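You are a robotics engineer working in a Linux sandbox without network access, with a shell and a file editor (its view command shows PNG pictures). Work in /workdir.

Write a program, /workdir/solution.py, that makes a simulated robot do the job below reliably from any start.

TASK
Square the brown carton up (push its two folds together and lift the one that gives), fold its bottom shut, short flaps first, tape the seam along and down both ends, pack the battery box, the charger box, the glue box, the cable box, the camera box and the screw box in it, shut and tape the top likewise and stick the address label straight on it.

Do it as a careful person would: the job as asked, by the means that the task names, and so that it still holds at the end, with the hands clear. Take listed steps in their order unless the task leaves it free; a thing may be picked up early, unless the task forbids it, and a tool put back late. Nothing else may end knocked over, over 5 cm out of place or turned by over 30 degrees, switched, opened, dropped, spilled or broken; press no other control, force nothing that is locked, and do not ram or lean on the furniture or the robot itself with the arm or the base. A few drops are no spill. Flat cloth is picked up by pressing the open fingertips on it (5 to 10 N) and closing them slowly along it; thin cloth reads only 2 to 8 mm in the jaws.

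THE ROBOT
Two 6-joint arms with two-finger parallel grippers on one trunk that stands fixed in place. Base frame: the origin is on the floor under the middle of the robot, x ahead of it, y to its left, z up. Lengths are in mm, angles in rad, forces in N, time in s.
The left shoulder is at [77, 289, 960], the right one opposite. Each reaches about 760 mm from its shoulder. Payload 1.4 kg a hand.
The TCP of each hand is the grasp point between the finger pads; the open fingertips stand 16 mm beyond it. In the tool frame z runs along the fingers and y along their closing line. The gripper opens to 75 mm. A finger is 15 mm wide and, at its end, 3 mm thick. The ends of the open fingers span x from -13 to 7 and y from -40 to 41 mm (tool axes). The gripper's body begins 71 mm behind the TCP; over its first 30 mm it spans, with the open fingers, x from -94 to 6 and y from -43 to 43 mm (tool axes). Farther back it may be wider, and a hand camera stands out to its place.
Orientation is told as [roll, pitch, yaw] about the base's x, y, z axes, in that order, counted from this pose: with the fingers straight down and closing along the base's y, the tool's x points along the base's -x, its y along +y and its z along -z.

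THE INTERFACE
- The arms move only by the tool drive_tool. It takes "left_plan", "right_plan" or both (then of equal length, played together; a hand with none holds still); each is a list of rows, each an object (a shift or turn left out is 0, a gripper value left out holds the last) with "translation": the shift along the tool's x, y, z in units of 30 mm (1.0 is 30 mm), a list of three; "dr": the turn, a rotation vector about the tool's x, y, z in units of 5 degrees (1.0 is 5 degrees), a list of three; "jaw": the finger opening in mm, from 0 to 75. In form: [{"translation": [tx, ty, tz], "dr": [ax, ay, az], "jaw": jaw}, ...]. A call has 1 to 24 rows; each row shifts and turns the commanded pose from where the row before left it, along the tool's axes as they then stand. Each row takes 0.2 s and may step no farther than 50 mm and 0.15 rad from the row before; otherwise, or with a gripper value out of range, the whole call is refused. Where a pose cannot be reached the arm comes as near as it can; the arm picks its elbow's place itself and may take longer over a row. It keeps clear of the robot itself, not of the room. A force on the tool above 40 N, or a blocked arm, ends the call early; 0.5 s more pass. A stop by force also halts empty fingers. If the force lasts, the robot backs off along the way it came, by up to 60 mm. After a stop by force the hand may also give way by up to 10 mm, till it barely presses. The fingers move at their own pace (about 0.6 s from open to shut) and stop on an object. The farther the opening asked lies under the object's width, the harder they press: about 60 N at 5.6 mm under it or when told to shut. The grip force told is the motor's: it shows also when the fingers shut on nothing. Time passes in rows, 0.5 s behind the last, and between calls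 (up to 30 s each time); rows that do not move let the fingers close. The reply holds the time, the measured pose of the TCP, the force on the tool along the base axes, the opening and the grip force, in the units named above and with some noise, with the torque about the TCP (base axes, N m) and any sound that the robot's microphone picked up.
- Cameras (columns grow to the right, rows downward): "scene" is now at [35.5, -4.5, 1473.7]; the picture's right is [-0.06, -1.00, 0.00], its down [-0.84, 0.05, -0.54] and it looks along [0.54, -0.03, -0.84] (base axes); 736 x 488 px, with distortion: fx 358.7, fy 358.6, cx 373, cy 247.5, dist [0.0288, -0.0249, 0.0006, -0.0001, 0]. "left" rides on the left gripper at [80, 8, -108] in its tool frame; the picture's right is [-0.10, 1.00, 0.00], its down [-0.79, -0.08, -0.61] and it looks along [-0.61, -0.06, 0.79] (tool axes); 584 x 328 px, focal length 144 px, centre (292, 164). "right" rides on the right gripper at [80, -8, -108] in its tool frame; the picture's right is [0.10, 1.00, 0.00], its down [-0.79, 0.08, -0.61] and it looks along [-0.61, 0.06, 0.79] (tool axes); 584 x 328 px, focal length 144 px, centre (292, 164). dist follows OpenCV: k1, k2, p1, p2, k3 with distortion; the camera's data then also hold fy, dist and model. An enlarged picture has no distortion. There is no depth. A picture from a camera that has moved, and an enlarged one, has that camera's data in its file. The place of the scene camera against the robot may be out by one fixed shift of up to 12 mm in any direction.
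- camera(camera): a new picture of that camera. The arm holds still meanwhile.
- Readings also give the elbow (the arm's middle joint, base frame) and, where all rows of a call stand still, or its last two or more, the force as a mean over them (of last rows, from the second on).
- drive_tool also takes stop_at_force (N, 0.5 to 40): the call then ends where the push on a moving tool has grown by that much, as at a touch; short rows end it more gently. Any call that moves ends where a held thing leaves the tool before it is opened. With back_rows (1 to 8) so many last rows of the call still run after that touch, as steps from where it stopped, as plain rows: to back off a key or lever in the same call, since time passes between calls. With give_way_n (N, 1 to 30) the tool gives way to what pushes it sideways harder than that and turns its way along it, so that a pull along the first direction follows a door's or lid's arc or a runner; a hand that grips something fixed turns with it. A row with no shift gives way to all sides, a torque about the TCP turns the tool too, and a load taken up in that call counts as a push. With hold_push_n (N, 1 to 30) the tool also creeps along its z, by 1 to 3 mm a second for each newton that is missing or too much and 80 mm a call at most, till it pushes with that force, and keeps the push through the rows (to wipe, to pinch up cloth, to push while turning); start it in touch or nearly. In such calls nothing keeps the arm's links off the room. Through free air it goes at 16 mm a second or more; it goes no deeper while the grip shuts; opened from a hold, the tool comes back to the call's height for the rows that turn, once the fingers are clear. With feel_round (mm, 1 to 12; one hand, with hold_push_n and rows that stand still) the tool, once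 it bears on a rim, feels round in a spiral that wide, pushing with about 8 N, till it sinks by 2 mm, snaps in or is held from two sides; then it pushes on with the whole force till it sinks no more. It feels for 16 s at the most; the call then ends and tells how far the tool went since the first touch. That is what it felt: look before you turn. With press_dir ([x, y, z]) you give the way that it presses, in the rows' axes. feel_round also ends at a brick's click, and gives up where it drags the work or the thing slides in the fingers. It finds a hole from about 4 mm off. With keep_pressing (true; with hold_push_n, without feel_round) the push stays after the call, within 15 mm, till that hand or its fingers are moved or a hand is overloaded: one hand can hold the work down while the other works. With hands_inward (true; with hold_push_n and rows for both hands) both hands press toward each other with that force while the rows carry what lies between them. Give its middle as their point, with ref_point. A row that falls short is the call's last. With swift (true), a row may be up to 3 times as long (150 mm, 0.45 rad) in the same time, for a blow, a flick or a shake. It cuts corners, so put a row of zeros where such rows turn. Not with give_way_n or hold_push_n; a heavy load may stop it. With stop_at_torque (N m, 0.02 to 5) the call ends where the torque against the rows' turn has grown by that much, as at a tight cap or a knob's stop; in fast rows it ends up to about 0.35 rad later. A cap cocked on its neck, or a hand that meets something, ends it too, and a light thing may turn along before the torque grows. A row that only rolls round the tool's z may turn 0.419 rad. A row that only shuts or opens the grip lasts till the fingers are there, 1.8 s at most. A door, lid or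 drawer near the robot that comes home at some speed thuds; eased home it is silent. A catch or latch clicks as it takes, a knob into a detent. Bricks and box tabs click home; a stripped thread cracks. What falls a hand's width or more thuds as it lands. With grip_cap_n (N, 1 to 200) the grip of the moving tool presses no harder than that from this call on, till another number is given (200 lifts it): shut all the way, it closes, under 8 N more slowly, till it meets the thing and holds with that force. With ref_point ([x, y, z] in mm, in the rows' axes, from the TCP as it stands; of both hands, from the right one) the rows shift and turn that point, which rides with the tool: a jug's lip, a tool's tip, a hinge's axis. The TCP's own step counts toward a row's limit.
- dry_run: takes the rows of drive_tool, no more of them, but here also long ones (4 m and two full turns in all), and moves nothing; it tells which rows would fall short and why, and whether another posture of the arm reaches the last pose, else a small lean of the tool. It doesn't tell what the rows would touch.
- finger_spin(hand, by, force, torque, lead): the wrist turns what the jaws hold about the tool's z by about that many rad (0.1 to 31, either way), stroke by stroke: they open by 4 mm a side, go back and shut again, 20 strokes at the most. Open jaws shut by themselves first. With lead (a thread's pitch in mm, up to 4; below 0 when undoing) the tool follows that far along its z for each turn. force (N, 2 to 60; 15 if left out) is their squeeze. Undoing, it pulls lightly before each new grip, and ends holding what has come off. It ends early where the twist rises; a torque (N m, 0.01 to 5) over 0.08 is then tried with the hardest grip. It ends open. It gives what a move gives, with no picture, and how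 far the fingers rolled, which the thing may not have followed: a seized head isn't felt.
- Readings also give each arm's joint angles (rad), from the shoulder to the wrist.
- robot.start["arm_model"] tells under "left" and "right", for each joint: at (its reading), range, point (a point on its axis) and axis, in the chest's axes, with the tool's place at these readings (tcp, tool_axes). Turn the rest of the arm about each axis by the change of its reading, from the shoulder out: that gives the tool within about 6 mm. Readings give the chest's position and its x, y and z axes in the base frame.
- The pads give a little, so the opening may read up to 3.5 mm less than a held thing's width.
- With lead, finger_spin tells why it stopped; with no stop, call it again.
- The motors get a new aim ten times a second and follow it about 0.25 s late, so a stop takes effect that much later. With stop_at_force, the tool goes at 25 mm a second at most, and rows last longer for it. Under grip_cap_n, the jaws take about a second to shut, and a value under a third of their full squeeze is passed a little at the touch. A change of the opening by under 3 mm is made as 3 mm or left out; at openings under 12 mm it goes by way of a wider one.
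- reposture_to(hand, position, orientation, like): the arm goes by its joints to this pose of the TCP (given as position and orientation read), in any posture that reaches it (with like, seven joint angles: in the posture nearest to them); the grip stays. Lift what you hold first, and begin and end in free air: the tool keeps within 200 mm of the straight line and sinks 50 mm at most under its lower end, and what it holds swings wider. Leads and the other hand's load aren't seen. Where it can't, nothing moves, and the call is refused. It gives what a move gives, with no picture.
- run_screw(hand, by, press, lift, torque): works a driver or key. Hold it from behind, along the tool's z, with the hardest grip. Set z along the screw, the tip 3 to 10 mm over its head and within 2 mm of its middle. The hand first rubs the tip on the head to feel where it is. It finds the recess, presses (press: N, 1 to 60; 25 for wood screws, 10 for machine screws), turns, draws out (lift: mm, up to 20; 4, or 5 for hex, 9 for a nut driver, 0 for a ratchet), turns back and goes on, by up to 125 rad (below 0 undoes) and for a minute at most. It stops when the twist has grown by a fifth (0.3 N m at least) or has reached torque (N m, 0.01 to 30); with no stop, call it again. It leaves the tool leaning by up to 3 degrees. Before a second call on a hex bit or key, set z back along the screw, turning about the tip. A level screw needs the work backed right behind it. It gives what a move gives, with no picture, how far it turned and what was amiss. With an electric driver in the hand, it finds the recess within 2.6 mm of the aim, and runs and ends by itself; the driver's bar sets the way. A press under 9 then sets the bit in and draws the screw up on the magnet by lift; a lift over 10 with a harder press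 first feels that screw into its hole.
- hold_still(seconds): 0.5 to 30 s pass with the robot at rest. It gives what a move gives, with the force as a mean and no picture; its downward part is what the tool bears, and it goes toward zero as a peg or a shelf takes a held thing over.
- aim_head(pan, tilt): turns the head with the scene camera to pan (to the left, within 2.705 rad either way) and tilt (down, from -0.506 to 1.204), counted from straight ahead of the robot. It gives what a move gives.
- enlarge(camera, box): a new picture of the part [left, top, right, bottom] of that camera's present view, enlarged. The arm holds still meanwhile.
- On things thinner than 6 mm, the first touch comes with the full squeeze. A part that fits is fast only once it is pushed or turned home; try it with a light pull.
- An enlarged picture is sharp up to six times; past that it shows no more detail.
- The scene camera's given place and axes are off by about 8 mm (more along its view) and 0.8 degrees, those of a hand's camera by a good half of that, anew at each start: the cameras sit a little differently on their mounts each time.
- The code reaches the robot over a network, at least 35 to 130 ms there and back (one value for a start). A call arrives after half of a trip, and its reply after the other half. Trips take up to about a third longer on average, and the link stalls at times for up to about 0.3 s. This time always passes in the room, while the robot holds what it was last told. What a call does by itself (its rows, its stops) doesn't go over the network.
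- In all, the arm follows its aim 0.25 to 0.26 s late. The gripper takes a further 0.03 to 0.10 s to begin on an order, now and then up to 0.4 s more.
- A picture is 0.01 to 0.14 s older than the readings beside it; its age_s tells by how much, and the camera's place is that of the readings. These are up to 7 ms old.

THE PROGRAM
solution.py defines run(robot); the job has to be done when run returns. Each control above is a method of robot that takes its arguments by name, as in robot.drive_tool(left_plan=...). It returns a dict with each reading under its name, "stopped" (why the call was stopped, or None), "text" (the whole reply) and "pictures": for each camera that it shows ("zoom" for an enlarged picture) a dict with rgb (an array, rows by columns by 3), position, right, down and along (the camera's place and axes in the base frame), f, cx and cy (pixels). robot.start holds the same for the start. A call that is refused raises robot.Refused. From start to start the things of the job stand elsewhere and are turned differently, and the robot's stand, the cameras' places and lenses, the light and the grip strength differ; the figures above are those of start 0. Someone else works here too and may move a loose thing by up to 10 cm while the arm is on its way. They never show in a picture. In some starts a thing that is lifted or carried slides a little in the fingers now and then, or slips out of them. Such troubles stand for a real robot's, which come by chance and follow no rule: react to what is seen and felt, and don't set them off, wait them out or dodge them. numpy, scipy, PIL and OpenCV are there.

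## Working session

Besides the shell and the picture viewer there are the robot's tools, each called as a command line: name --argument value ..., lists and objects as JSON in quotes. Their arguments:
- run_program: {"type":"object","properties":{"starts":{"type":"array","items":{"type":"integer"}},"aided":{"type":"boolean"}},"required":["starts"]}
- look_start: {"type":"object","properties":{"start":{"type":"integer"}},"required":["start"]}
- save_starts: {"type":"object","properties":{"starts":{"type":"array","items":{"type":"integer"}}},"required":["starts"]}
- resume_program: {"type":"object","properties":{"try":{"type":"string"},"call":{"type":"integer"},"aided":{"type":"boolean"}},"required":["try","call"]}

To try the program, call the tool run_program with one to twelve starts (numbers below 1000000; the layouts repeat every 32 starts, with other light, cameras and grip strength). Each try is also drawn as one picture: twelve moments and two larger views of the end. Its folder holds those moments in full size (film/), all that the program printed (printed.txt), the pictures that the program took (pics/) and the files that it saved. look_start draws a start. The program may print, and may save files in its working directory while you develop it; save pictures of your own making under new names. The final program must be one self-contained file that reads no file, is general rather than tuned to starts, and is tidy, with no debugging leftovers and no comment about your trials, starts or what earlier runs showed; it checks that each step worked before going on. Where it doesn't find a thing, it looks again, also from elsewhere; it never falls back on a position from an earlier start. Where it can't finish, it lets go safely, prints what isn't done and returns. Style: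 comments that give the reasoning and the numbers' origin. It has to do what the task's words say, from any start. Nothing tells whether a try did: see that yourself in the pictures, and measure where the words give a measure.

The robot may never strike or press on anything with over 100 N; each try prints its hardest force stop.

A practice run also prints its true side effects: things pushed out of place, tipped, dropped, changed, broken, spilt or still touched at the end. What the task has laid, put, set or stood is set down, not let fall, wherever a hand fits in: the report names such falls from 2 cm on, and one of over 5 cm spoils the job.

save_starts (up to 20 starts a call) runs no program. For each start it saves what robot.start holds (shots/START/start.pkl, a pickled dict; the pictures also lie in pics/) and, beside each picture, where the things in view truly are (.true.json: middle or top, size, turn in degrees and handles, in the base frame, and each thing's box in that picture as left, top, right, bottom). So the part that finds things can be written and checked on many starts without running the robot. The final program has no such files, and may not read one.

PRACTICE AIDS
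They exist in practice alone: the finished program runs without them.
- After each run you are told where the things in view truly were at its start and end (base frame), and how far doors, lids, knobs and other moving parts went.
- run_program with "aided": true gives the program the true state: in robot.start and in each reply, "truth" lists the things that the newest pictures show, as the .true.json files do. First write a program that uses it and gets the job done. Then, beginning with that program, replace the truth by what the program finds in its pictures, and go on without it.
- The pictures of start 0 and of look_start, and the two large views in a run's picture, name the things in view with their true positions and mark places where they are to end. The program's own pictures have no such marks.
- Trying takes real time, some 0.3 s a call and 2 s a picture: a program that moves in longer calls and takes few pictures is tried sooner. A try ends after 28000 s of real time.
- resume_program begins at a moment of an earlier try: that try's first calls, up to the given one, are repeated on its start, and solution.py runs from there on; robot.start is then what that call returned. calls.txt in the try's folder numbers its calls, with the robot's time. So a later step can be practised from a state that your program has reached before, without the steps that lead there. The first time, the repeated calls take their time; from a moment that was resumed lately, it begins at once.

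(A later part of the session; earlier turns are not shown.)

run_program --starts '[1060,1061,1062,1063,1064,1065,1066,1067,1068,1069]'

```text
start 1060: the program ran to its end; ended at 1480 s after 813 calls; force stops 0; side effects: none; picture: runs/125_start1060/film.png
truly, at the start (base frame, mm): battery box middle [385.0, -65.0, 749.0], turned 2.0 degrees; brown carton inside top [484.0, -221.0, 828.0], turned -90.0 degrees; charger box middle [469.0, -19.0, 757.0], turned 85.0 degrees; glue box middle [373.0, 155.0, 753.0], turned 14.0 degrees; cable box middle [545.0, -24.0, 752.0], turned 69.0 degrees; camera box middle [480.0, 163.0, 751.0], turned -36.0 degrees; screw box middle [622.0, 127.0, 750.0], turned 40.0 degrees; address label middle [665.0, 0.0, 815.0], turned -90.0 degrees; brown carton left bottom flap middle [439.0, -186.0, 749.0], turned to 0.0 degrees (shut 90.0, open 0.0); brown carton front bottom flap middle [435.0, -221.0, 742.0], turned to 0.0 degrees (shut 90.0, open 0.0); brown carton back bottom flap middle [435.0, -391.0, 752.0], turned to 0.0 degrees (shut 90.0, open 0.0); brown carton left wall middle [529.0, -186.0, 749.0], turned to 2.0 degrees (shut 90.0, open 0.0); brown carton back wall middle [528.0, -391.0, 752.0], turned to 178.0 degrees (shut 90.0, open 0.0); brown carton left top flap middle [619.0, -186.0, 749.0], turned to 0.0 degrees (shut 90.0, open 0.0); brown carton back top flap middle [622.0, -391.0, 752.0], turned to 0.0 degrees (shut 90.0, open 0.0); label feeder middle [691.0, 0.0, 777.0], turned -90.0 degrees
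truly, at the end (base frame, mm): brown carton middle [461.0, -53.0, 792.0], turned -43.0 degrees; address label middle [376.0, -160.0, 845.0], turned -134.0 degrees
truly, parts that move: brown carton left bottom flap turns from 90 (shut) to 0 (open) degrees: 0 at the start, -0.3 to 156.9 on the way, 89.7 at the end; brown carton front bottom flap turns from 90 (shut) to 0 (open) degrees: 0 at the start, -2.8 to 90.4 on the way, 90 at the end; brown carton back bottom flap turns from 90 (shut) to 0 (open) degrees: 0 at the start, -2.7 to 90.4 on the way, 90 at the end; brown carton left wall turns from 90 (shut) to 0 (open) degrees: 2 at the start, 2 to 92.9 on the way, 91.8 at the end; brown carton back wall turns from 90 (shut) to 0 (open) degrees: 178 at the start, 45 to 178 on the way, 88.2 at the end; brown carton left top flap turns from 90 (shut) to 0 (open) degrees: 0 at the start, 0 to 156.6 on the way, 92.7 at the end; brown carton back top flap turns from 90 (shut) to 0 (open) degrees: 0 at the start, 0 to 90.4 on the way, 90.2 at the end; brown carton right bottom flap turns from 90 (shut) to 0 (open) degrees: -0 at the start, -0 to 153.2 on the way, 89.7 at the end
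The parcel is packed, taped and labelled.

start 1061: the program ran to its end; ended at 1351 s after 780 calls; force stops 0; side effects: none; picture: runs/125_start1061/film.png
truly, at the start (base frame, mm): brown carton middle [440.0, -255.0, 742.0], turned -90.0 degrees; battery box middle [345.0, -55.0, 749.0], turned 165.0 degrees; brown carton inside top [395.0, -255.0, 828.0], turned -90.0 degrees; charger box middle [329.0, 20.0, 757.0], turned -3.0 degrees; glue box middle [391.0, 116.0, 753.0], turned 82.0 degrees; cable box middle [518.0, -70.0, 752.0], turned -33.0 degrees; camera box middle [508.0, 45.0, 751.0], turned -125.0 degrees; screw box middle [291.0, 178.0, 750.0], turned -126.0 degrees; address label middle [615.0, 0.0, 815.0], turned -90.0 degrees; brown carton left bottom flap middle [350.0, -220.0, 749.0], turned to 0.0 degrees (shut 90.0, open 0.0); brown carton front bottom flap middle [346.0, -255.0, 742.0], turned to 0.0 degrees (shut 90.0, open 0.0); brown carton left wall middle [440.0, -220.0, 749.0], turned to 2.0 degrees (shut 90.0, open 0.0); brown carton back bottom flap middle [346.0, -425.0, 752.0], turned to 0.0 degrees (shut 90.0, open 0.0); brown carton back wall middle [440.0, -425.0, 752.0], turned to 178.0 degrees (shut 90.0, open 0.0); brown carton left top flap middle [530.0, -220.0, 749.0], turned to 0.0 degrees (shut 90.0, open 0.0); brown carton front top flap middle [534.0, -255.0, 742.0], turned to 0.0 degrees (shut 90.0, open 0.0)
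truly, at the end (base frame, mm): brown carton middle [436.0, -77.0, 792.0], turned -44.0 degrees; address label middle [351.0, -175.0, 845.0], turned -134.0 degrees; red tape gun middle [436.0, -714.0, 769.0], turned -4.0 degrees; brown carton back wall middle [316.0, -203.0, 792.0], turned to 90.6 degrees (shut 90.0, open 0.0); brown carton back top flap middle [346.0, -172.0, 843.0], turned to 90.1 degrees (shut 90.0, open 0.0)
truly, parts that move: brown carton left bottom flap turns from 90 (shut) to 0 (open) degrees: 0 at the start, -0.5 to 155.1 on the way, 89.7 at the end; brown carton front bottom flap turns from 90 (shut) to 0 (open) degrees: 0 at the start, -0.1 to 90.5 on the way, 90 at the end; brown carton left wall turns from 90 (shut) to 0 (open) degrees: 2 at the start, 2 to 92.9 on the way, 89.4 at the end; brown carton back bottom flap turns from 90 (shut) to 0 (open) degrees: 0 at the start, 0 to 90.4 on the way, 90 at the end; brown carton back wall turns from 90 (shut) to 0 (open) degrees: 178 at the start, 45 to 178 on the way, 90.6 at the end; brown carton left top flap turns from 90 (shut) to 0 (open) degrees: 0 at the start, -0.4 to 150.2 on the way, 89.9 at the end; brown carton front top flap turns from 90 (shut) to 0 (open) degrees: 0 at the start, -1.5 to 90.3 on the way, 90.2 at the end; brown carton back top flap turns from 90 (shut) to 0 (open) degrees: 0 at the start, 0 to 90.3 on the way, 90.1 at the end
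The parcel is packed, taped and labelled.

start 1062: the program ran to its end; ended at 1239 s after 695 calls; force stops 0; side effects: none; picture: runs/125_start1062/film.png
truly, at the start (base frame, mm): battery box middle [377.0, 176.0, 749.0], turned -175.0 degrees; brown carton inside top [395.0, -55.0, 828.0], turned -90.0 degrees; charger box middle [277.0, 219.0, 757.0], turned 88.0 degrees; glue box middle [316.0, 311.0, 753.0], turned 32.0 degrees; cable box middle [499.0, 123.0, 752.0], turned 108.0 degrees; camera box middle [470.0, 236.0, 751.0], turned 79.0 degrees; screw box middle [525.0, 360.0, 750.0], turned -80.0 degrees; address label middle [615.0, 200.0, 815.0], turned -90.0 degrees; brown carton front bottom flap middle [346.0, -55.0, 742.0], turned to 0.0 degrees (shut 90.0, open 0.0); brown carton left bottom flap middle [350.0, -20.0, 749.0], turned to 0.0 degrees (shut 90.0, open 0.0); brown carton back bottom flap middle [346.0, -225.0, 752.0], turned to 0.0 degrees (shut 90.0, open 0.0); brown carton left wall middle [440.0, -20.0, 749.0], turned to 2.0 degrees (shut 90.0, open 0.0); brown carton back wall middle [440.0, -225.0, 752.0], turned to 178.0 degrees (shut 90.0, open 0.0); brown carton front top flap middle [534.0, -55.0, 742.0], turned to 0.0 degrees (shut 90.0, open 0.0); brown carton left top flap middle [530.0, -20.0, 749.0], turned to 0.0 degrees (shut 90.0, open 0.0); brown carton back top flap middle [534.0, -225.0, 752.0], turned to 0.0 degrees (shut 90.0, open 0.0)
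truly, at the end (base frame, mm): brown carton middle [476.0, -23.0, 792.0], turned -45.0 degrees; address label middle [393.0, -121.0, 845.0], turned -135.0 degrees; red tape gun middle [444.0, -523.0, 769.0], turned 2.0 degrees
truly, parts that move: brown carton front bottom flap turns from 90 (shut) to 0 (open) degrees: 0 at the start, -0.1 to 90.4 on the way, 90 at the end; brown carton left bottom flap turns from 90 (shut) to 0 (open) degrees: 0 at the start, 0 to 160 on the way, 89.7 at the end; brown carton back bottom flap turns from 90 (shut) to 0 (open) degrees: 0 at the start, 0 to 90.5 on the way, 90 at the end; brown carton left wall turns from 90 (shut) to 0 (open) degrees: 2 at the start, 2 to 92.8 on the way, 92 at the end; brown carton back wall turns from 90 (shut) to 0 (open) degrees: 178 at the start, 45 to 178 on the way, 88 at the end; brown carton front top flap turns from 90 (shut) to 0 (open) degrees: 0 at the start, -1 to 90.3 on the way, 90.3 at the end; brown carton left top flap turns from 90 (shut) to 0 (open) degrees: 0 at the start, 0 to 152.1 on the way, 90.1 at the end; brown carton back top flap turns from 90 (shut) to 0 (open) degrees: 0 at the start, -0.7 to 90.3 on the way, 90.2 at the end
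The parcel is packed, taped and labelled.

start 1063: the program ran to its end; ended at 1340 s after 801 calls; force stops 0; side effects: none; picture: runs/125_start1063/film.png
truly, at the start (base frame, mm): battery box middle [548.0, 250.0, 749.0], turned 145.0 degrees; brown carton inside top [426.0, -73.0, 828.0], turned -88.0 degrees; charger box middle [555.0, 368.0, 757.0], turned 29.0 degrees; glue box middle [422.0, 217.0, 753.0], turned 10.0 degrees; cable box middle [505.0, 135.0, 752.0], turned 14.0 degrees; camera box middle [673.0, 345.0, 751.0], turned 42.0 degrees; screw box middle [409.0, 397.0, 750.0], turned 130.0 degrees; address label middle [756.0, 188.0, 815.0], turned -84.0 degrees; brown carton left bottom flap middle [379.0, -39.0, 749.0], turned to 0.0 degrees (shut 90.0, open 0.0); brown carton front bottom flap middle [376.0, -74.0, 742.0], turned to 0.0 degrees (shut 90.0, open 0.0); brown carton left wall middle [469.0, -36.0, 749.0], turned to 2.0 degrees (shut 90.0, open 0.0); brown carton back bottom flap middle [383.0, -244.0, 752.0], turned to 0.0 degrees (shut 90.0, open 0.0); brown carton back wall middle [476.0, -241.0, 752.0], turned to 178.0 degrees (shut 90.0, open 0.0); brown carton left top flap middle [559.0, -32.0, 749.0], turned to 0.0 degrees (shut 90.0, open 0.0); brown carton back top flap middle [570.0, -237.0, 752.0], turned to 0.0 degrees (shut 90.0, open 0.0)
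truly, at the end (base frame, mm): brown carton middle [502.0, -7.0, 792.0], turned -43.0 degrees; address label middle [423.0, -109.0, 845.0], turned -133.0 degrees
truly, parts that move: brown carton left bottom flap turns from 90 (shut) to 0 (open) degrees: 0 at the start, 0 to 156 on the way, 89.7 at the end; brown carton front bottom flap turns from 90 (shut) to 0 (open) degrees: 0 at the start, -0.1 to 90.6 on the way, 90 at the end; brown carton left wall turns from 90 (shut) to 0 (open) degrees: 2 at the start, 2 to 93 on the way, 90.4 at the end; brown carton back bottom flap turns from 90 (shut) to 0 (open) degrees: 0 at the start, 0 to 90.5 on the way, 90 at the end; brown carton back wall turns from 90 (shut) to 0 (open) degrees: 178 at the start, 45 to 178 on the way, 89.6 at the end; brown carton left top flap turns from 90 (shut) to 0 (open) degrees: 0 at the start, -0.2 to 157.9 on the way, 93.3 at the end; brown carton back top flap turns from 90 (shut) to 0 (open) degrees: 0 at the start, 0 to 90.5 on the way, 90.3 at the end; brown carton front top flap turns from 90 (shut) to 0 (open) degrees: 0 at the start, -1.4 to 90.4 on the way, 90.3 at the end
stand it upright: the carton is not in sight as it should be
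stand it upright: the carton is not in sight as it should be
stand it upright: the carton is not in sight as it should be
pack the battery box: the fingers did not close on the battery
The parcel is packed, taped and labelled.

start 1064: the program ran to its end; ended at 1240 s after 719 calls; force stops 0; side effects: none; picture: runs/125_start1064/film.png
truly, at the start (base frame, mm): battery box middle [368.0, 43.0, 749.0], turned -103.0 degrees; brown carton inside top [452.0, -165.0, 828.0], turned -99.0 degrees; charger box middle [535.0, 92.0, 757.0], turned 8.0 degrees; glue box middle [390.0, 164.0, 753.0], turned -22.0 degrees; cable box middle [414.0, 265.0, 752.0], turned 1.0 degrees; camera box middle [561.0, 265.0, 751.0], turned 72.0 degrees; screw box middle [521.0, 7.0, 750.0], turned 42.0 degrees; address label middle [653.0, 166.0, 815.0], turned -82.0 degrees; brown carton left bottom flap middle [412.0, -124.0, 749.0], turned to 0.0 degrees (shut 90.0, open 0.0); brown carton front bottom flap middle [403.0, -158.0, 742.0], turned to 0.0 degrees (shut 90.0, open 0.0); brown carton left wall middle [501.0, -138.0, 749.0], turned to 2.0 degrees (shut 90.0, open 0.0); brown carton back bottom flap middle [377.0, -326.0, 752.0], turned to 0.0 degrees (shut 90.0, open 0.0); brown carton left top flap middle [590.0, -152.0, 749.0], turned to 0.0 degrees (shut 90.0, open 0.0); brown carton back wall middle [469.0, -340.0, 752.0], turned to 178.0 degrees (shut 90.0, open 0.0); brown carton back top flap middle [562.0, -355.0, 752.0], turned to 0.0 degrees (shut 90.0, open 0.0); label feeder middle [679.0, 170.0, 777.0], turned -82.0 degrees
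truly, at the end (base frame, mm): brown carton middle [496.0, -27.0, 792.0], turned -43.0 degrees; address label middle [415.0, -128.0, 845.0], turned -133.0 degrees; red tape gun middle [509.0, -574.0, 769.0], turned 11.0 degrees
truly, parts that move: brown carton left bottom flap turns from 90 (shut) to 0 (open) degrees: 0 at the start, 0 to 153.2 on the way, 89.7 at the end; brown carton front bottom flap turns from 90 (shut) to 0 (open) degrees: 0 at the start, -0.1 to 90.4 on the way, 90 at the end; brown carton left wall turns from 90 (shut) to 0 (open) degrees: 2 at the start, 2 to 92.9 on the way, 88.3 at the end; brown carton back bottom flap turns from 90 (shut) to 0 (open) degrees: 0 at the start, 0 to 90.4 on the way, 90 at the end; brown carton left top flap turns from 90 (shut) to 0 (open) degrees: 0 at the start, -1.3 to 156.2 on the way, 92.3 at the end; brown carton back wall turns from 90 (shut) to 0 (open) degrees: 178 at the start, 45 to 178 on the way, 91.7 at the end; brown carton back top flap turns from 90 (shut) to 0 (open) degrees: 0 at the start, 0 to 90.3 on the way, 90.1 at the end; brown carton front top flap turns from 90 (shut) to 0 (open) degrees: 0 at the start, -1.4 to 90.3 on the way, 90.3 at the end
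The parcel is packed, taped and labelled.

start 1065: the program ran to its end; ended at 1333 s after 731 calls; force stops 0; side effects: none; picture: runs/125_start1065/film.png
truly, at the start (base frame, mm): brown carton middle [390.0, -105.0, 742.0], turned -90.0 degrees; battery box middle [288.0, 334.0, 749.0], turned -87.0 degrees; brown carton inside top [345.0, -105.0, 828.0], turned -90.0 degrees; charger box middle [507.0, 279.0, 757.0], turned 3.0 degrees; glue box middle [406.0, 192.0, 753.0], turned 133.0 degrees; cable box middle [430.0, 85.0, 752.0], turned -6.0 degrees; camera box middle [228.0, 168.0, 751.0], turned -123.0 degrees; screw box middle [307.0, 113.0, 750.0], turned 71.0 degrees; address label middle [565.0, 150.0, 815.0], turned -90.0 degrees; brown carton left bottom flap middle [300.0, -70.0, 749.0], turned to 0.0 degrees (shut 90.0, open 0.0); brown carton front bottom flap middle [296.0, -105.0, 742.0], turned to 0.0 degrees (shut 90.0, open 0.0); brown carton left wall middle [390.0, -70.0, 749.0], turned to 2.0 degrees (shut 90.0, open 0.0); brown carton left top flap middle [480.0, -70.0, 749.0], turned to 0.0 degrees (shut 90.0, open 0.0); brown carton front top flap middle [484.0, -105.0, 742.0], turned to 0.0 degrees (shut 90.0, open 0.0); brown carton back bottom flap middle [296.0, -275.0, 752.0], turned to 0.0 degrees (shut 90.0, open 0.0); brown carton back wall middle [390.0, -275.0, 752.0], turned to 178.0 degrees (shut 90.0, open 0.0)
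truly, at the end (base frame, mm): brown carton middle [496.0, -55.0, 792.0], turned -44.0 degrees; address label middle [410.0, -154.0, 845.0], turned -133.0 degrees; red tape gun middle [394.0, -565.0, 769.0], turned -6.0 degrees
truly, parts that move: brown carton left bottom flap turns from 90 (shut) to 0 (open) degrees: 0 at the start, 0 to 160.9 on the way, 89.7 at the end; brown carton front bottom flap turns from 90 (shut) to 0 (open) degrees: 0 at the start, -0.1 to 90.4 on the way, 90 at the end; brown carton left wall turns from 90 (shut) to 0 (open) degrees: 2 at the start, 2 to 92.9 on the way, 91.9 at the end; brown carton left top flap turns from 90 (shut) to 0 (open) degrees: 0 at the start, 0 to 151 on the way, 90 at the end; brown carton front top flap turns from 90 (shut) to 0 (open) degrees: 0 at the start, 0 to 90.3 on the way, 90.2 at the end; brown carton back bottom flap turns from 90 (shut) to 0 (open) degrees: 0 at the start, 0 to 90.5 on the way, 90 at the end; brown carton back wall turns from 90 (shut) to 0 (open) degrees: 178 at the start, 45 to 178 on the way, 88.1 at the end; brown carton back top flap turns from 90 (shut) to 0 (open) degrees: 0 at the start, 0 to 90.3 on the way, 90.1 at the end
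make room: a move was cut short (stopped in row 17 (left hand): the held thing left the tool; the commanded pose is now the measured one)
the screw has slipped out
The parcel is packed, taped and labelled.

start 1066: the program ran to its end; ended at 1431 s after 812 calls; force stops 0; side effects: none; picture: runs/125_start1066/film.png
truly, at the start (base frame, mm): battery box middle [378.0, -70.0, 749.0], turned -148.0 degrees; brown carton inside top [395.0, -255.0, 828.0], turned -90.0 degrees; charger box middle [348.0, 162.0, 757.0], turned -155.0 degrees; glue box middle [271.0, 159.0, 753.0], turned 82.0 degrees; cable box middle [513.0, -99.0, 752.0], turned -9.0 degrees; camera box middle [311.0, 29.0, 751.0], turned 40.0 degrees; screw box middle [433.0, 139.0, 750.0], turned -81.0 degrees; address label middle [615.0, 0.0, 815.0], turned -90.0 degrees; brown carton left bottom flap middle [350.0, -220.0, 749.0], turned to 0.0 degrees (shut 90.0, open 0.0); brown carton front bottom flap middle [346.0, -255.0, 742.0], turned to 0.0 degrees (shut 90.0, open 0.0); brown carton left wall middle [440.0, -220.0, 749.0], turned to 2.0 degrees (shut 90.0, open 0.0); brown carton back bottom flap middle [346.0, -425.0, 752.0], turned to 0.0 degrees (shut 90.0, open 0.0); brown carton left top flap middle [530.0, -220.0, 749.0], turned to 0.0 degrees (shut 90.0, open 0.0); brown carton back wall middle [440.0, -425.0, 752.0], turned to 178.0 degrees (shut 90.0, open 0.0); brown carton front top flap middle [534.0, -255.0, 742.0], turned to 0.0 degrees (shut 90.0, open 0.0); brown carton back top flap middle [534.0, -425.0, 752.0], turned to 0.0 degrees (shut 90.0, open 0.0)
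truly, at the end (base frame, mm): brown carton middle [428.0, -73.0, 792.0], turned -44.0 degrees; address label middle [345.0, -175.0, 845.0], turned -134.0 degrees; brown carton back wall middle [312.0, -203.0, 792.0], turned to 92.2 degrees (shut 90.0, open 0.0); red tape gun middle [449.0, -714.0, 769.0], turned -4.0 degrees; brown carton back top flap middle [342.0, -172.0, 843.0], turned to 90.1 degrees (shut 90.0, open 0.0)
truly, parts that move: brown carton left bottom flap turns from 90 (shut) to 0 (open) degrees: 0 at the start, -1.3 to 157.8 on the way, 89.7 at the end; brown carton front bottom flap turns from 90 (shut) to 0 (open) degrees: 0 at the start, -0.1 to 90.4 on the way, 90 at the end; brown carton left wall turns from 90 (shut) to 0 (open) degrees: 2 at the start, 2 to 93.4 on the way, 87.8 at the end; brown carton back bottom flap turns from 90 (shut) to 0 (open) degrees: 0 at the start, 0 to 90.4 on the way, 90 at the end; brown carton left top flap turns from 90 (shut) to 0 (open) degrees: 0 at the start, -1.2 to 156.1 on the way, 92.3 at the end; brown carton back wall turns from 90 (shut) to 0 (open) degrees: 178 at the start, 45 to 178 on the way, 92.2 at the end; brown carton front top flap turns from 90 (shut) to 0 (open) degrees: 0 at the start, -1.5 to 90.3 on the way, 90.2 at the end; brown carton back top flap turns from 90 (shut) to 0 (open) degrees: 0 at the start, 0 to 90.3 on the way, 90.1 at the end
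The parcel is packed, taped and labelled.

start 1067: the program ran to its end; ended at 1279 s after 703 calls; force stops 0; side effects: none; picture: runs/125_start1067/film.png
truly, at the start (base frame, mm): battery box middle [392.0, 48.0, 749.0], turned -101.0 degrees; brown carton inside top [384.0, -160.0, 828.0], turned -78.0 degrees; charger box middle [283.0, 316.0, 757.0], turned -88.0 degrees; glue box middle [531.0, 324.0, 753.0], turned -20.0 degrees; cable box middle [372.0, 372.0, 752.0], turned 79.0 degrees; camera box middle [521.0, 45.0, 751.0], turned -59.0 degrees; screw box middle [453.0, 137.0, 750.0], turned 5.0 degrees; address label middle [646.0, 154.0, 815.0], turned -108.0 degrees; brown carton left bottom flap middle [332.0, -135.0, 749.0], turned to 0.0 degrees (shut 90.0, open 0.0); brown carton front bottom flap middle [336.0, -170.0, 742.0], turned to 0.0 degrees (shut 90.0, open 0.0); brown carton left wall middle [420.0, -116.0, 749.0], turned to 2.0 degrees (shut 90.0, open 0.0); brown carton left top flap middle [508.0, -98.0, 749.0], turned to 0.0 degrees (shut 90.0, open 0.0); brown carton front top flap middle [519.0, -131.0, 742.0], turned to 0.0 degrees (shut 90.0, open 0.0); brown carton back bottom flap middle [371.0, -336.0, 752.0], turned to 0.0 degrees (shut 90.0, open 0.0); brown carton back wall middle [463.0, -317.0, 752.0], turned to 178.0 degrees (shut 90.0, open 0.0); brown carton back top flap middle [555.0, -297.0, 752.0], turned to 0.0 degrees (shut 90.0, open 0.0)
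truly, at the end (base frame, mm): brown carton middle [490.0, -24.0, 792.0], turned -47.0 degrees; address label middle [400.0, -116.0, 845.0], turned -137.0 degrees; red tape gun middle [441.0, -597.0, 769.0], turned 4.0 degrees
truly, parts that move: brown carton left bottom flap turns from 90 (shut) to 0 (open) degrees: 0 at the start, 0 to 153.9 on the way, 89.7 at the end; brown carton front bottom flap turns from 90 (shut) to 0 (open) degrees: 0 at the start, -0.1 to 90.4 on the way, 90 at the end; brown carton left wall turns from 90 (shut) to 0 (open) degrees: 2 at the start, 2 to 93.6 on the way, 87.7 at the end; brown carton left top flap turns from 90 (shut) to 0 (open) degrees: 0 at the start, -1.5 to 156 on the way, 92.2 at the end; brown carton front top flap turns from 90 (shut) to 0 (open) degrees: 0 at the start, -1.4 to 90.3 on the way, 90.2 at the end; brown carton back bottom flap turns from 90 (shut) to 0 (open) degrees: 0 at the start, 0 to 90.4 on the way, 90 at the end; brown carton back wall turns from 90 (shut) to 0 (open) degrees: 178 at the start, 45 to 178 on the way, 92.3 at the end; brown carton back top flap turns from 90 (shut) to 0 (open) degrees: 0 at the start, -0.1 to 90.3 on the way, 90.1 at the end
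The parcel is packed, taped and labelled.

start 1068: the program ran to its end; ended at 981 s after 645 calls; force stops 0; side effects: order charger on the floor; order cable on the floor; picture: runs/125_start1068/film.png
truly, at the start (base frame, mm): battery box middle [282.0, 36.0, 749.0], turned -70.0 degrees; brown carton inside top [398.0, -137.0, 828.0], turned -91.0 degrees; charger box middle [276.0, 149.0, 757.0], turned -127.0 degrees; glue box middle [397.0, 314.0, 753.0], turned -144.0 degrees; cable box middle [410.0, 71.0, 752.0], turned -25.0 degrees; camera box middle [247.0, -91.0, 751.0], turned 128.0 degrees; screw box middle [434.0, 192.0, 750.0], turned -148.0 degrees; address label middle [620.0, 85.0, 815.0], turned -100.0 degrees; brown carton left bottom flap middle [354.0, -101.0, 749.0], turned to 0.0 degrees (shut 90.0, open 0.0); brown carton front bottom flap middle [349.0, -136.0, 742.0], turned to 0.0 degrees (shut 90.0, open 0.0); brown carton left wall middle [444.0, -102.0, 749.0], turned to 2.0 degrees (shut 90.0, open 0.0); brown carton back bottom flap middle [346.0, -306.0, 752.0], turned to 0.0 degrees (shut 90.0, open 0.0); brown carton left top flap middle [533.0, -104.0, 749.0], turned to 0.0 degrees (shut 90.0, open 0.0); brown carton front top flap middle [537.0, -139.0, 742.0], turned to 0.0 degrees (shut 90.0, open 0.0); brown carton back wall middle [440.0, -307.0, 752.0], turned to 178.0 degrees (shut 90.0, open 0.0); brown carton back top flap middle [534.0, -309.0, 752.0], turned to 0.0 degrees (shut 90.0, open 0.0)
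truly, at the end (base frame, mm): brown carton middle [468.0, -52.0, 792.0], turned -91.0 degrees; battery box middle [377.0, -55.0, 756.0], turned -92.0 degrees; brown carton inside top [381.0, -51.0, 748.0], turned -91.0 degrees; glue box middle [397.0, 314.0, 753.0], turned -144.0 degrees; camera box middle [337.0, 357.0, 751.0], turned -179.0 degrees; screw box middle [434.0, 192.0, 750.0], turned -148.0 degrees; address label middle [620.0, 85.0, 815.0], turned -100.0 degrees; red tape gun middle [399.0, -539.0, 769.0], turned 25.0 degrees
truly, parts that move: brown carton left bottom flap turns from 90 (shut) to 0 (open) degrees: 0 at the start, -0.4 to 156.7 on the way, 90 at the end; brown carton front bottom flap turns from 90 (shut) to 0 (open) degrees: 0 at the start, -0.1 to 90.5 on the way, 90.3 at the end; brown carton left wall turns from 90 (shut) to 0 (open) degrees: 2 at the start, 2 to 135 on the way, 88.9 at the end; brown carton back bottom flap turns from 90 (shut) to 0 (open) degrees: 0 at the start, 0 to 90.4 on the way, 90.2 at the end; brown carton left top flap turns from 90 (shut) to 0 (open) degrees: 0 at the start, 0 to 1.3 on the way, 1.1 at the end; brown carton front top flap turns from 90 (shut) to 0 (open) degrees: 0 at the start, -0.2 to 0.9 on the way, 0.6 at the end; brown carton back wall turns from 90 (shut) to 0 (open) degrees: 178 at the start, 45 to 178 on the way, 91.1 at the end; brown carton back top flap turns from 90 (shut) to 0 (open) degrees: 0 at the start, -0.7 to 1.2 on the way, 1.2 at the end
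pack the charger box: the charger is not in sight
pack the charger box: the charger is not in sight
pack the charger box: the charger is not in sight
pack the charger box: the charger is not in sight
pack the charger box: the charger is not in sight
pack the charger box: the charger is not in sight
Not done: pack the charger box; pack the glue box; pack the cable box; pack the camera box; pack the screw box; fold the top flaps; tape the top; stick the label on

start 1069: the program ran to its end; ended at 1352 s after 773 calls; force stops 0; side effects: none; picture: runs/125_start1069/film.png
truly, at the start (base frame, mm): brown carton middle [492.0, -318.0, 742.0], turned -87.0 degrees; battery box middle [324.0, -95.0, 749.0], turned 121.0 degrees; brown carton inside top [447.0, -321.0, 828.0], turned -87.0 degrees; charger box middle [303.0, 120.0, 757.0], turned 20.0 degrees; glue box middle [438.0, 194.0, 753.0], turned 56.0 degrees; cable box middle [488.0, -93.0, 752.0], turned 176.0 degrees; camera box middle [536.0, 166.0, 751.0], turned 54.0 degrees; screw box middle [537.0, 76.0, 750.0], turned -118.0 degrees; address label middle [615.0, 0.0, 815.0], turned -90.0 degrees; brown carton left bottom flap middle [400.0, -288.0, 749.0], turned to 0.0 degrees (shut 90.0, open 0.0); brown carton front bottom flap middle [398.0, -324.0, 742.0], turned to 0.0 degrees (shut 90.0, open 0.0); brown carton left wall middle [490.0, -283.0, 749.0], turned to 2.0 degrees (shut 90.0, open 0.0); brown carton back bottom flap middle [407.0, -493.0, 752.0], turned to 0.0 degrees (shut 90.0, open 0.0); brown carton left top flap middle [579.0, -278.0, 749.0], turned to 0.0 degrees (shut 90.0, open 0.0); brown carton front top flap middle [585.0, -313.0, 742.0],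 turned to 0.0 degrees (shut 90.0, open 0.0); brown carton back wall middle [501.0, -488.0, 752.0], turned to 178.0 degrees (shut 90.0, open 0.0)
truly, at the end (base frame, mm): brown carton middle [435.0, -79.0, 792.0], turned -43.0 degrees; address label middle [354.0, -182.0, 845.0], turned -132.0 degrees; red tape gun middle [438.0, -715.0, 769.0], turned -8.0 degrees; brown carton back wall middle [311.0, -201.0, 792.0], turned to 88.1 degrees (shut 90.0, open 0.0); brown carton back top flap middle [341.0, -170.0, 843.0], turned to 90.1 degrees (shut 90.0, open 0.0)
truly, parts that move: brown carton left bottom flap turns from 90 (shut) to 0 (open) degrees: 0 at the start, -1.1 to 155.7 on the way, 89.7 at the end; brown carton front bottom flap turns from 90 (shut) to 0 (open) degrees: 0 at the start, -1.6 to 90.3 on the way, 90 at the end; brown carton left wall turns from 90 (shut) to 0 (open) degrees: 2 at the start, 2 to 93.3 on the way, 91.9 at the end; brown carton back bottom flap turns from 90 (shut) to 0 (open) degrees: 0 at the start, -1.6 to 90.4 on the way, 90 at the end; brown carton left top flap turns from 90 (shut) to 0 (open) degrees: 0 at the start, -0.5 to 152.2 on the way, 90 at the end; brown carton front top flap turns from 90 (shut) to 0 (open) degrees: 0 at the start, -0.5 to 90.3 on the way, 90.2 at the end; brown carton back wall turns from 90 (shut) to 0 (open) degrees: 178 at the start, 45 to 178 on the way, 88.1 at the end; brown carton back top flap turns from 90 (shut) to 0 (open) degrees: 0 at the start, 0 to 90.3 on the way, 90.1 at the end
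The parcel is packed, taped and labelled.
```

```bash
cd /workdir; grep -n 'EXC\|=====\|PLAN\|> ' runs/125_start1068/log.txt | cut -c1-200 | head -70
```

```text
1:[  0    0] ===== look round
2:[  0    0] > look_round
41:[ 48   85] PLAN [385. -50.   0.] [ 430. -105.   44.] [370. -50.   0.] [ 470. -160.   -8.] table [ 195.  -944.2  815.   527. ] board [ 672.  -289.    -5.8]
51:[ 48   85] ===== make room
52:[ 48   85] > make_room
53:[ 48   85]  > park charger
54:[ 48   85]   > take charger
64:[ 57   98]   > put left [230. 450.  90.]
89:[ 64  108]  > park cable
90:[ 64  108]   > take cable
100:[ 73  120]   > put left [305. 450.  90.]
125:[ 80  133]  > park battery
126:[ 80  133]   > take battery
134:[ 87  145]   > put left [245. 345. -90.]
142:[ 94  155]  > park camera
143:[ 94  155]   > take camera
154:[104  169]   > put left [335. 360.   0.]
163:[112  181]  > park gun
164:[112  181]   > take gun
175:[122  193]   > put right [ 435. -640.   20.]
182:[128  200] ===== square the carton up
186:[131  206] > keep_room
193:[148  218] > slide_flat [ 470. -160.   -8.]
208:[162  249] > square_once
209:[162  249]  > hold_ledge
256:[207  336] ===== turn its bottom up
258:[208  336] > carry
259:[208  336]  > keep_room
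286:[243  381] ===== fold the bottom flaps
288:[244  381] > fold_short_flaps
309:[265  433] > crease_long_flaps
344:[291  485] ===== tape the bottom
345:[291  485] > tape
347:[292  485]  > carry
348:[292  485]   > keep_room
377:[323  527]  > take gun
398:[334  539]  > lay_tape
401:[336  550]   > shut_long_flaps [ 428.7 -106.1   43.7]
414:[348  567]   > see_gun_in_hand
447:[381  622]  > put right [ 435.4 -639.1   19.9]
472:[398  662] ===== stand it upright
479:[402  663] > carry
480:[402  663]  > keep_room
500:[433  706] > carry
501:[433  706]  > keep_room
524:[465  747] > carry
525:[465  747]  > keep_room
546:[497  790] ===== pack the battery box
547:[497  790] > pack battery
549:[498  790]  > take battery
571:[520  823] ===== pack the charger box
572:[520  823] > pack charger
576:[523  830]  > take charger
596:[525  832]  > take charger
617:[536  841]   EXC take Failed('the charger is not in sight')
618:[536  841]  EXC pack Failed('the charger is not in sight')
619:[536  841] > back_off
623:[539  844] > pack charger
629:[553  863]  EXC pack Failed('the charger is not in sight')
630:[553  863] > back_off
634:[556  866] > pack charger
640:[570  885]  EXC pack Failed('the charger is not in sight')
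641:[570  885] > back_off
645:[573  888] > pack charger
651:[587  908]  EXC pack Failed('the charger is not in sight')
652:[587  908] > back_off
656:[590  911] > pack charger
663:[605  931]  EXC pack Failed('the charger is not in sight')
664:[605  931] > back_off
668:[608  934] > pack charger
```

View /workdir/runs/125_start1068/film.png

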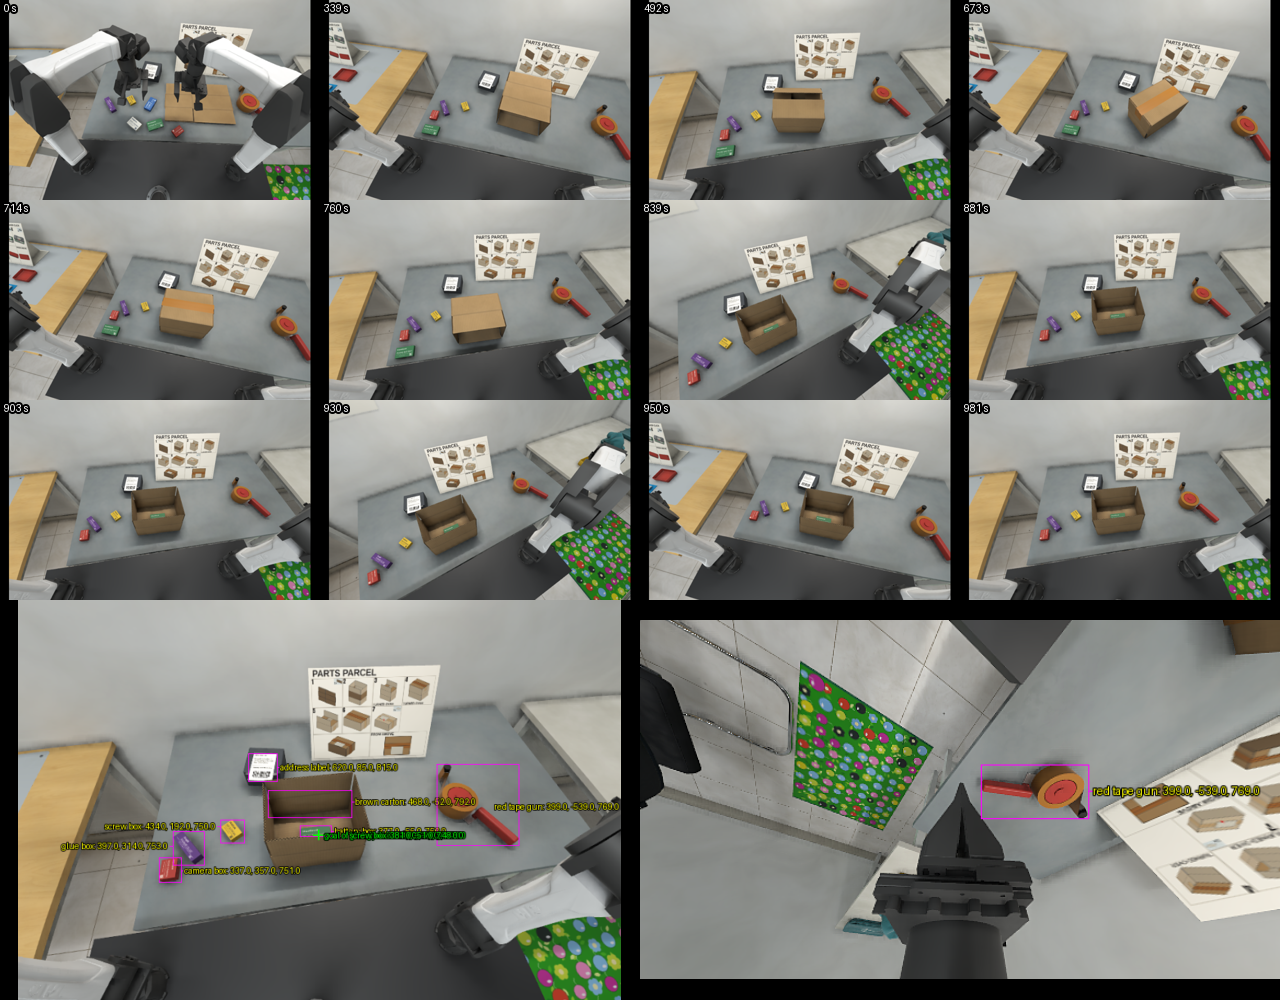

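```bash
cd /workdir && sed -n 1,62p runs/125_start1068/log.txt | cut -c1-190; grep -n "table" src/scene.py src/find.py src/room.py src/plan.py | cut -c1-200
```

```text
[  0    0] ===== look round
[  0    0] > look_round
[  3    5]  m15 l:[148 543 983] lag[ 3 -1  1] P[0 0 0] w0 
[  4    9]  m16 r:[ 150 -544  984] lag[1 2 0] P[0 0 0] w0 
[  6   10]  FIT gun 0.97 [6] [ 401.9 -522.3   28.7] | true None
[  6   10]  FIT carton 1.00 [6] [ 440.8 -122.    -1.3    2.     0.     0.     0.     0.     0.     0.     0.     0.     0. ] | true 
[  6   10]  FIT label 1.00 [6] [618.9  98.3 -10.6 815. ] | true None
[  6   10]  FIT battery 1.00 [6] [281.5  50.7 -69.6] | true None
[  6   10]  FIT charger 1.00 [6] [275.9 163.7  52.2] | true None
[  6   10]  FIT glue 1.00 [6] [397.8 330.2  36.1] | true None
[  6   10]  FIT cable 1.00 [6] [410.   86.7 -23.9] | true None
[  6   10]  FIT camera 1.00 [6] [246.6 -76.5 -51.4] | true None
[  6   10]  FIT screw 1.00 [6] [434.1 207.3  32.3] | true None
[  9   19]  m17 l:[402 127 882] lag[-2  3 -2] P[0 0 0] w0 
[ 11   21]  m9 l:[329 260 900] lag[1 0 0] P[0 0 0] w0 
[ 13   24]  m12 l:[401  59 900] lag[-1  1  0] P[0 0 0] w0 
[ 15   27]  m11 l:[430 -19 898] lag[ 0 -1  2] P[0 0 0] w0 
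[ 17   30]  m9 l:[350 122 901] lag[ 0 -2 -1] P[0 0 0] w0 
[ 19   34]  m18 l:[449  61 928] lag[ 1 -1  2] P[0 0 0] w0 
[ 21   39]  m21 l:[278 122 900] lag[ 2 -2  0] P[0 0 0] w0 
[ 23   41]  m10 l:[399  80 900] lag[1 0 0] P[0 0 0] w0 
[ 25   46]  m18 l:[152 541 986] lag[ 0  2 -2] P[0 0 0] w0 
[ 25   46]  FIT 0.83 cpu 0.7 {'left': array([ 0.1,  0.9, -0.5,  1.2, -0. ,  2.9,  5.2, 16.4,  0.4]), 'left camera': array([ 2.5, -3.6, -3.7, -0.2, -0.3, -0.4])}
[ 25   46]  FIT 0.79 cpu 0.2 {'left': array([ 0.1,  0.8, -0.5,  1.2, -0.2,  2.4,  5.2, 17.3,  0.2]), 'left camera': array([-0.4, -2.8, -3.6, -0.1,  0.2, -0.7])}
[ 26   50]  m14 r:[ 399 -210  877] lag[1 0 3] P[0 0 0] w0 
[ 28   52]  m9 r:[ 331 -341  899] lag[-1  1  1] P[0 0 0] w0 
[ 30   56]  m12 r:[ 398 -140  898] lag[2 0 2] P[0 0 0] w0 
[ 32   58]  m11 r:[429 -60 898] lag[1 0 2] P[0 0 0] w0 
[ 34   61]  m11 r:[ 350 -201  899] lag[0 1 1] P[0 0 0] w0 
[ 36   65]  m17 r:[ 449 -141  928] lag[1 1 2] P[0 0 0] w0 
[ 38   70]  m22 r:[ 280 -200  899] lag[0 0 1] P[0 0 0] w0 
[ 40   73]  m10 r:[ 400 -160  898] lag[0 0 2] P[0 0 0] w0 
[ 42   77]  m14 r:[ 151 -543  983] lag[0 0 1] P[0 0 0] w0 
[ 42   77]  FIT 0.83 cpu 0.7 {'right': array([-0.2, -0. ,  1. , -2. , -0.4,  2.2, -0.6, 13. ,  0.9]), 'right camera': array([-0.5, -0.1, -8.7, -0.3, -0.2, -0.1])}
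[ 42   77]  FIT 0.79 cpu 0.3 {'right': array([-0.2,  0. ,  1. , -2. , -0.4,  2.1, -0.6, 12.9,  0.8]), 'right camera': array([-0.2,  0.1, -8.8, -0.3, -0.2, -0.1])}
[ 42   77]  FIT 0.83 cpu 3.8 {'scene': array([13.7,  1.6, -3.3,  0.2, -0. , -0.1]), 'left': array([-0.1,  0.7, -0.3,  0.9, -0.3,  2.7,  4. ,  4.8,  0.8]), 'right': array([ 0. ,  0. ,  0.8, -
[ 45   83]  FIT gun 0.75 [45] [ 401.1 -535.9   25.7] | true None
[ 45   83]  FIT gun 0.75 [45] [ 401.1 -535.9   25.7] | true None
[ 48   85]  FIT label 1.00 [48] [620.1  86.5 -10.4 815. ] | true None
[ 48   85]  FIT label 1.00 [48] [620.1  86.5 -10.4 815. ] | true None
[ 48   85] PLAN [385. -50.   0.] [ 430. -105.   44.] [370. -50.   0.] [ 470. -160.   -8.] table [ 195.  -944.2  815.   527. ] board [ 672.  -289.    -5.8]
[ 48   85] carton [ 441.6 -135.3   -1. ] 
[ 48   85] gun [ 401.1 -535.9   25.7] None
[ 48   85] label [620.1  86.5 -10.4] None
[ 48   85] battery [280.4  37.6 -69.4] None
[ 48   85] charger [275.5 151.6  52.8] None
[ 48   85] glue [396.4 318.5  36.4] None
[ 48   85] cable [409.3  73.5 -25.4] None
[ 48   85] camera [245.3 -90.2 -52.4] None
[ 48   85] screw [433.1 195.8  32.6] None
[ 48   85] ===== make room
[ 48   85] > make_room
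[ 48   85]  > park charger
[ 48   85]   > take charger
[ 49   90]    m14 l:[274 151 814] lag[1 1 0] P[0 0 0] w70 
[ 50   90]    FIT charger 1.00 [50] [275.9 151.5  52.5] | true None
[ 51   91]    m2 l:[274 151 788] lag[ 1  0 -1] P[0 0 0] w70 
[ 52   92]    m1 l:[275 152 786] lag[ 1 -1  1] P[0 0 0] w70 
[ 53   92]    m1 l:[277 151 787] lag[-1  0  0] P[0 0 0] w70 
[ 54   94]    m4 l:[277 152 759] lag[-1  0  0] P[0 0 0] w70 
[ 55   96]    m1 l:[277 152 758] lag[-1  0  1] P[0 0 0] w46 
[ 56   97]    m1 l:[277 152 758] lag[-1  0  1] P[0 0 0] w46 
src/scene.py:7:# Pan and tilt of the head: the first shows the whole table, the others are for a second look.
src/scene.py:9:# Fingertip places and leanings from which the left hand looks at the table (mirrored for the right one).
src/scene.py:19:    """What is known about the things on the table, and moves that keep clear of them."""
src/scene.py:26:        self.on_table, self.feeder, self.overview = set(), None, None
src/scene.py:34:        # The cameras keep their exposure, so the table's grey is measured once.
src/scene.py:36:            self.grey[camera] = view.table_grey(self.world)
src/scene.py:87:        """Seek a flat thing on the whole table, if need be with the head turned elsewhere."""
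src/scene.py:92:            place, score = search(self.overview, self.world, name, (self.on_table | {"board"}) - {name})
src/scene.py:104:        self.on_table = self.on_table | {name} if found else self.on_table - {name}
src/scene.py:126:        """The boxes that someone has moved on the table. One that is seen nowhere counts as hidden where it was."""
src/scene.py:127:        before = {name: self.world[name] for name in BOXES if name in self.on_table}
src/scene.py:132:                self.on_table.add(name)
src/scene.py:152:        world["table"] = find_table(self.overview, world)
src/scene.py:173:        world["table"], world["board"] = find_table(self.overview, world), find_board(self.overview, world)
src/scene.py:188:            return (*on_table(state, TABLE + BOXES[name][2] / 2), vec(*BOXES[name]) / 2)
src/scene.py:190:            return (*on_table(state, GUN_HEIGHT), vec(155, 64, 29))
src/scene.py:194:        return self.fixtures() + [self.block_of(name) for name in self.on_table - {"label", *but}]
src/scene.py:263:        brown = patches(over_table(self.world) & (card > 0.5), 130 ** 2)
src/find.py:6:# The table is 700 deep; its last part lies in the wall's shadow and holds nothing.
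src/find.py:16:def over_table(world):
src/find.py:17:    return np.all((GRID[..., :2] > world["table"][0]) & (GRID[..., :2] < world["table"][1]), axis=2)
src/find.py:35:def find_table(view, world):
src/find.py:36:    """Near right and far left corner. The table stands square to the robot and is bluer than floor and wall."""
src/find.py:41:        raise Failed("the table is not in sight")
src/find.py:50:    white = over_table(world) & (from_above(view, world, view.likeliest("white"), TABLE) > 0.4)
src/find.py:60:    """Slide and turn a thing's shape over the table to where its colours fill it and end at its outline; what
src/find.py:73:    allowed, best = over_table(world), (None, -1.0)
src/room.py:73:    """Balls just over the table that fill these two ranges, ahead of and left of a place."""
src/plan.py:16:        self.scene, self.near = scene, scene.world["table"][0][0]
src/plan.py:51:        """The rating of a place that must be at least so far from the table's near edge."""
src/plan.py:146:        label, carton = self.scene.world["label"], (*on_table(place, MIDDLE[3]), vec(HALF_WIDE, HALF_LONG, HALF_HIGH) + CARD)
src/plan.py:184:        # If they can, the hand's body and camera stay 12 mm over the table: so thick is the flat carton.
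src/plan.py:192:        scene, (_, right), (_, left) = self.scene, *self.scene.world["table"]
src/plan.py:194:        loose = [(middle, K, half - (25, 25, -100)) for middle, K, half in map(scene.block_of, scene.on_table - {name, "label"})]
src/plan.py:218:        standing = (*on_table(self.packing, TABLE + 95), vec(HALF_WIDE + 8, HALF_LONG + 8, 95))
src/plan.py:224:        (near, right), (_, left) = self.scene.world["table"]
```

```bash
cd /workdir && sed -n 125,146p src/job.py; sed -n 64,90p runs/125_start1068/log.txt | cut -c1-190
```

```text
    def put(self, hand, place):
        """The hand aims 2 mm too low, so that the load stands before the fingers open."""
        arms, scene, (name, grasp) = self.arms, self.scene, self.held[hand]
        pose = compose(frame_of(name, place), grasp)
        scene.go(hand, shifted(pose, 55 * Z))
        arms.line(hand, shifted(pose, 14 * Z), step=12)
        arms.settle(hand, within=2.5, tries=2)
        arms.line(hand, shifted(pose, -2 * Z), step=4)
        too_high = max(-arms.lag(hand)[2], 0)
        if name in BOXES and too_high > 15 and place is not self.world[name]:
            # The box has slid far in the fingers, or another one (18 mm high at least) has come to lie here. It goes
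            # back to where it was taken: the hand is in the way of a look, and a load is not carried off the table.
            arms.shift(hand, 60 * Z, step=15)
            self.put(hand, self.world[name])
            scene.rest(hand)
            scene.moved_boxes()
            raise Failed(f"the {name} did not come down at its new place")
        self.let_go(hand, 16)
        self.world[name] = np.array(place[:3])
        scene.on_table.add(name)
        arms.shift(hand, (60 + too_high) * Z, step=15)
        scene.locate_under(hand, name)
[ 57   98]   > put left [230. 450.  90.]
[ 58  102]    m16 l:[229 453 811] lag[ 1 -2  2] P[0 0 0] w46 
[ 59  103]    m4 l:[226 452 771] lag[ 4 -1  1] P[0 0 0] w46 
[ 60  104]    m1 l:[230 451 772] lag[0 0 1] P[0 0 0] w46 
[ 61  106]    m4 l:[230 451 758] lag[ 0  0 -1] P[0 0 0] w46 
[ 62  106]    m1 l:[230 450 758] lag[ 0  1 -1] P[0 0 0] w62  thud
[ 63  108]    m5 l:[230 448 818] lag[0 3 0] P[0 0 0] w62 
[ 64  108]    FIT charger 0.19 [64] [223.3 457.   95.3] | true None
[ 64  108]    FIT charger 0.21 [64] [223.4 457.5 101.2] | true None
[ 64  108]    FIT charger 0.00 [64] [215.1 456.3  86.5] | true None
[ 64  108]    FIT charger 0.33 [64] [221.9 465.6 105.6] | true None
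[ 64  108]    FIT charger 0.00 [64] [230. 450.  70.] | true None
[ 64  108]    FIT charger 0.23 [64] [225.  459.9 111.6] | true None
[ 64  108]    FIT charger 0.00 [64] [239.7 472.1  59.4] | true None
[ 64  108]    FIT charger 0.15 [64] [226.3 453.9 126.9] | true None
[ 64  108]    FIT charger 0.00 [64] [236.8 472.4  50.6] | true None
[ 64  108]    FIT charger 0.24 [64] [218.4 452.7  96.9] | true None
[ 64  108]    FIT charger 0.39 [64] [215.3 467.9 101.5] | true None
[ 64  108]    FIT charger 0.13 [64] [210.3 453.6  82.2] | true None
[ 64  108]    FIT charger 0.27 [64] [218.8 454.  105.9] | true None
[ 64  108]    FIT charger 0.22 [64] [249.1 462.5  70.1] | true None
[ 64  108]    FIT charger 0.18 [64] [220.5 456.  115.2] | true None
[ 64  108]    FIT charger 0.00 [64] [245.4 464.7  63.3] | true None
[ 64  108]    FIT charger 0.15 [64] [227.5 453.  125.8] | true None
[ 64  108]    FIT charger 0.16 [64] [237.7 455.9  48.7] | true None
[ 64  108]  > park cable
[ 64  108]   > take cable
```

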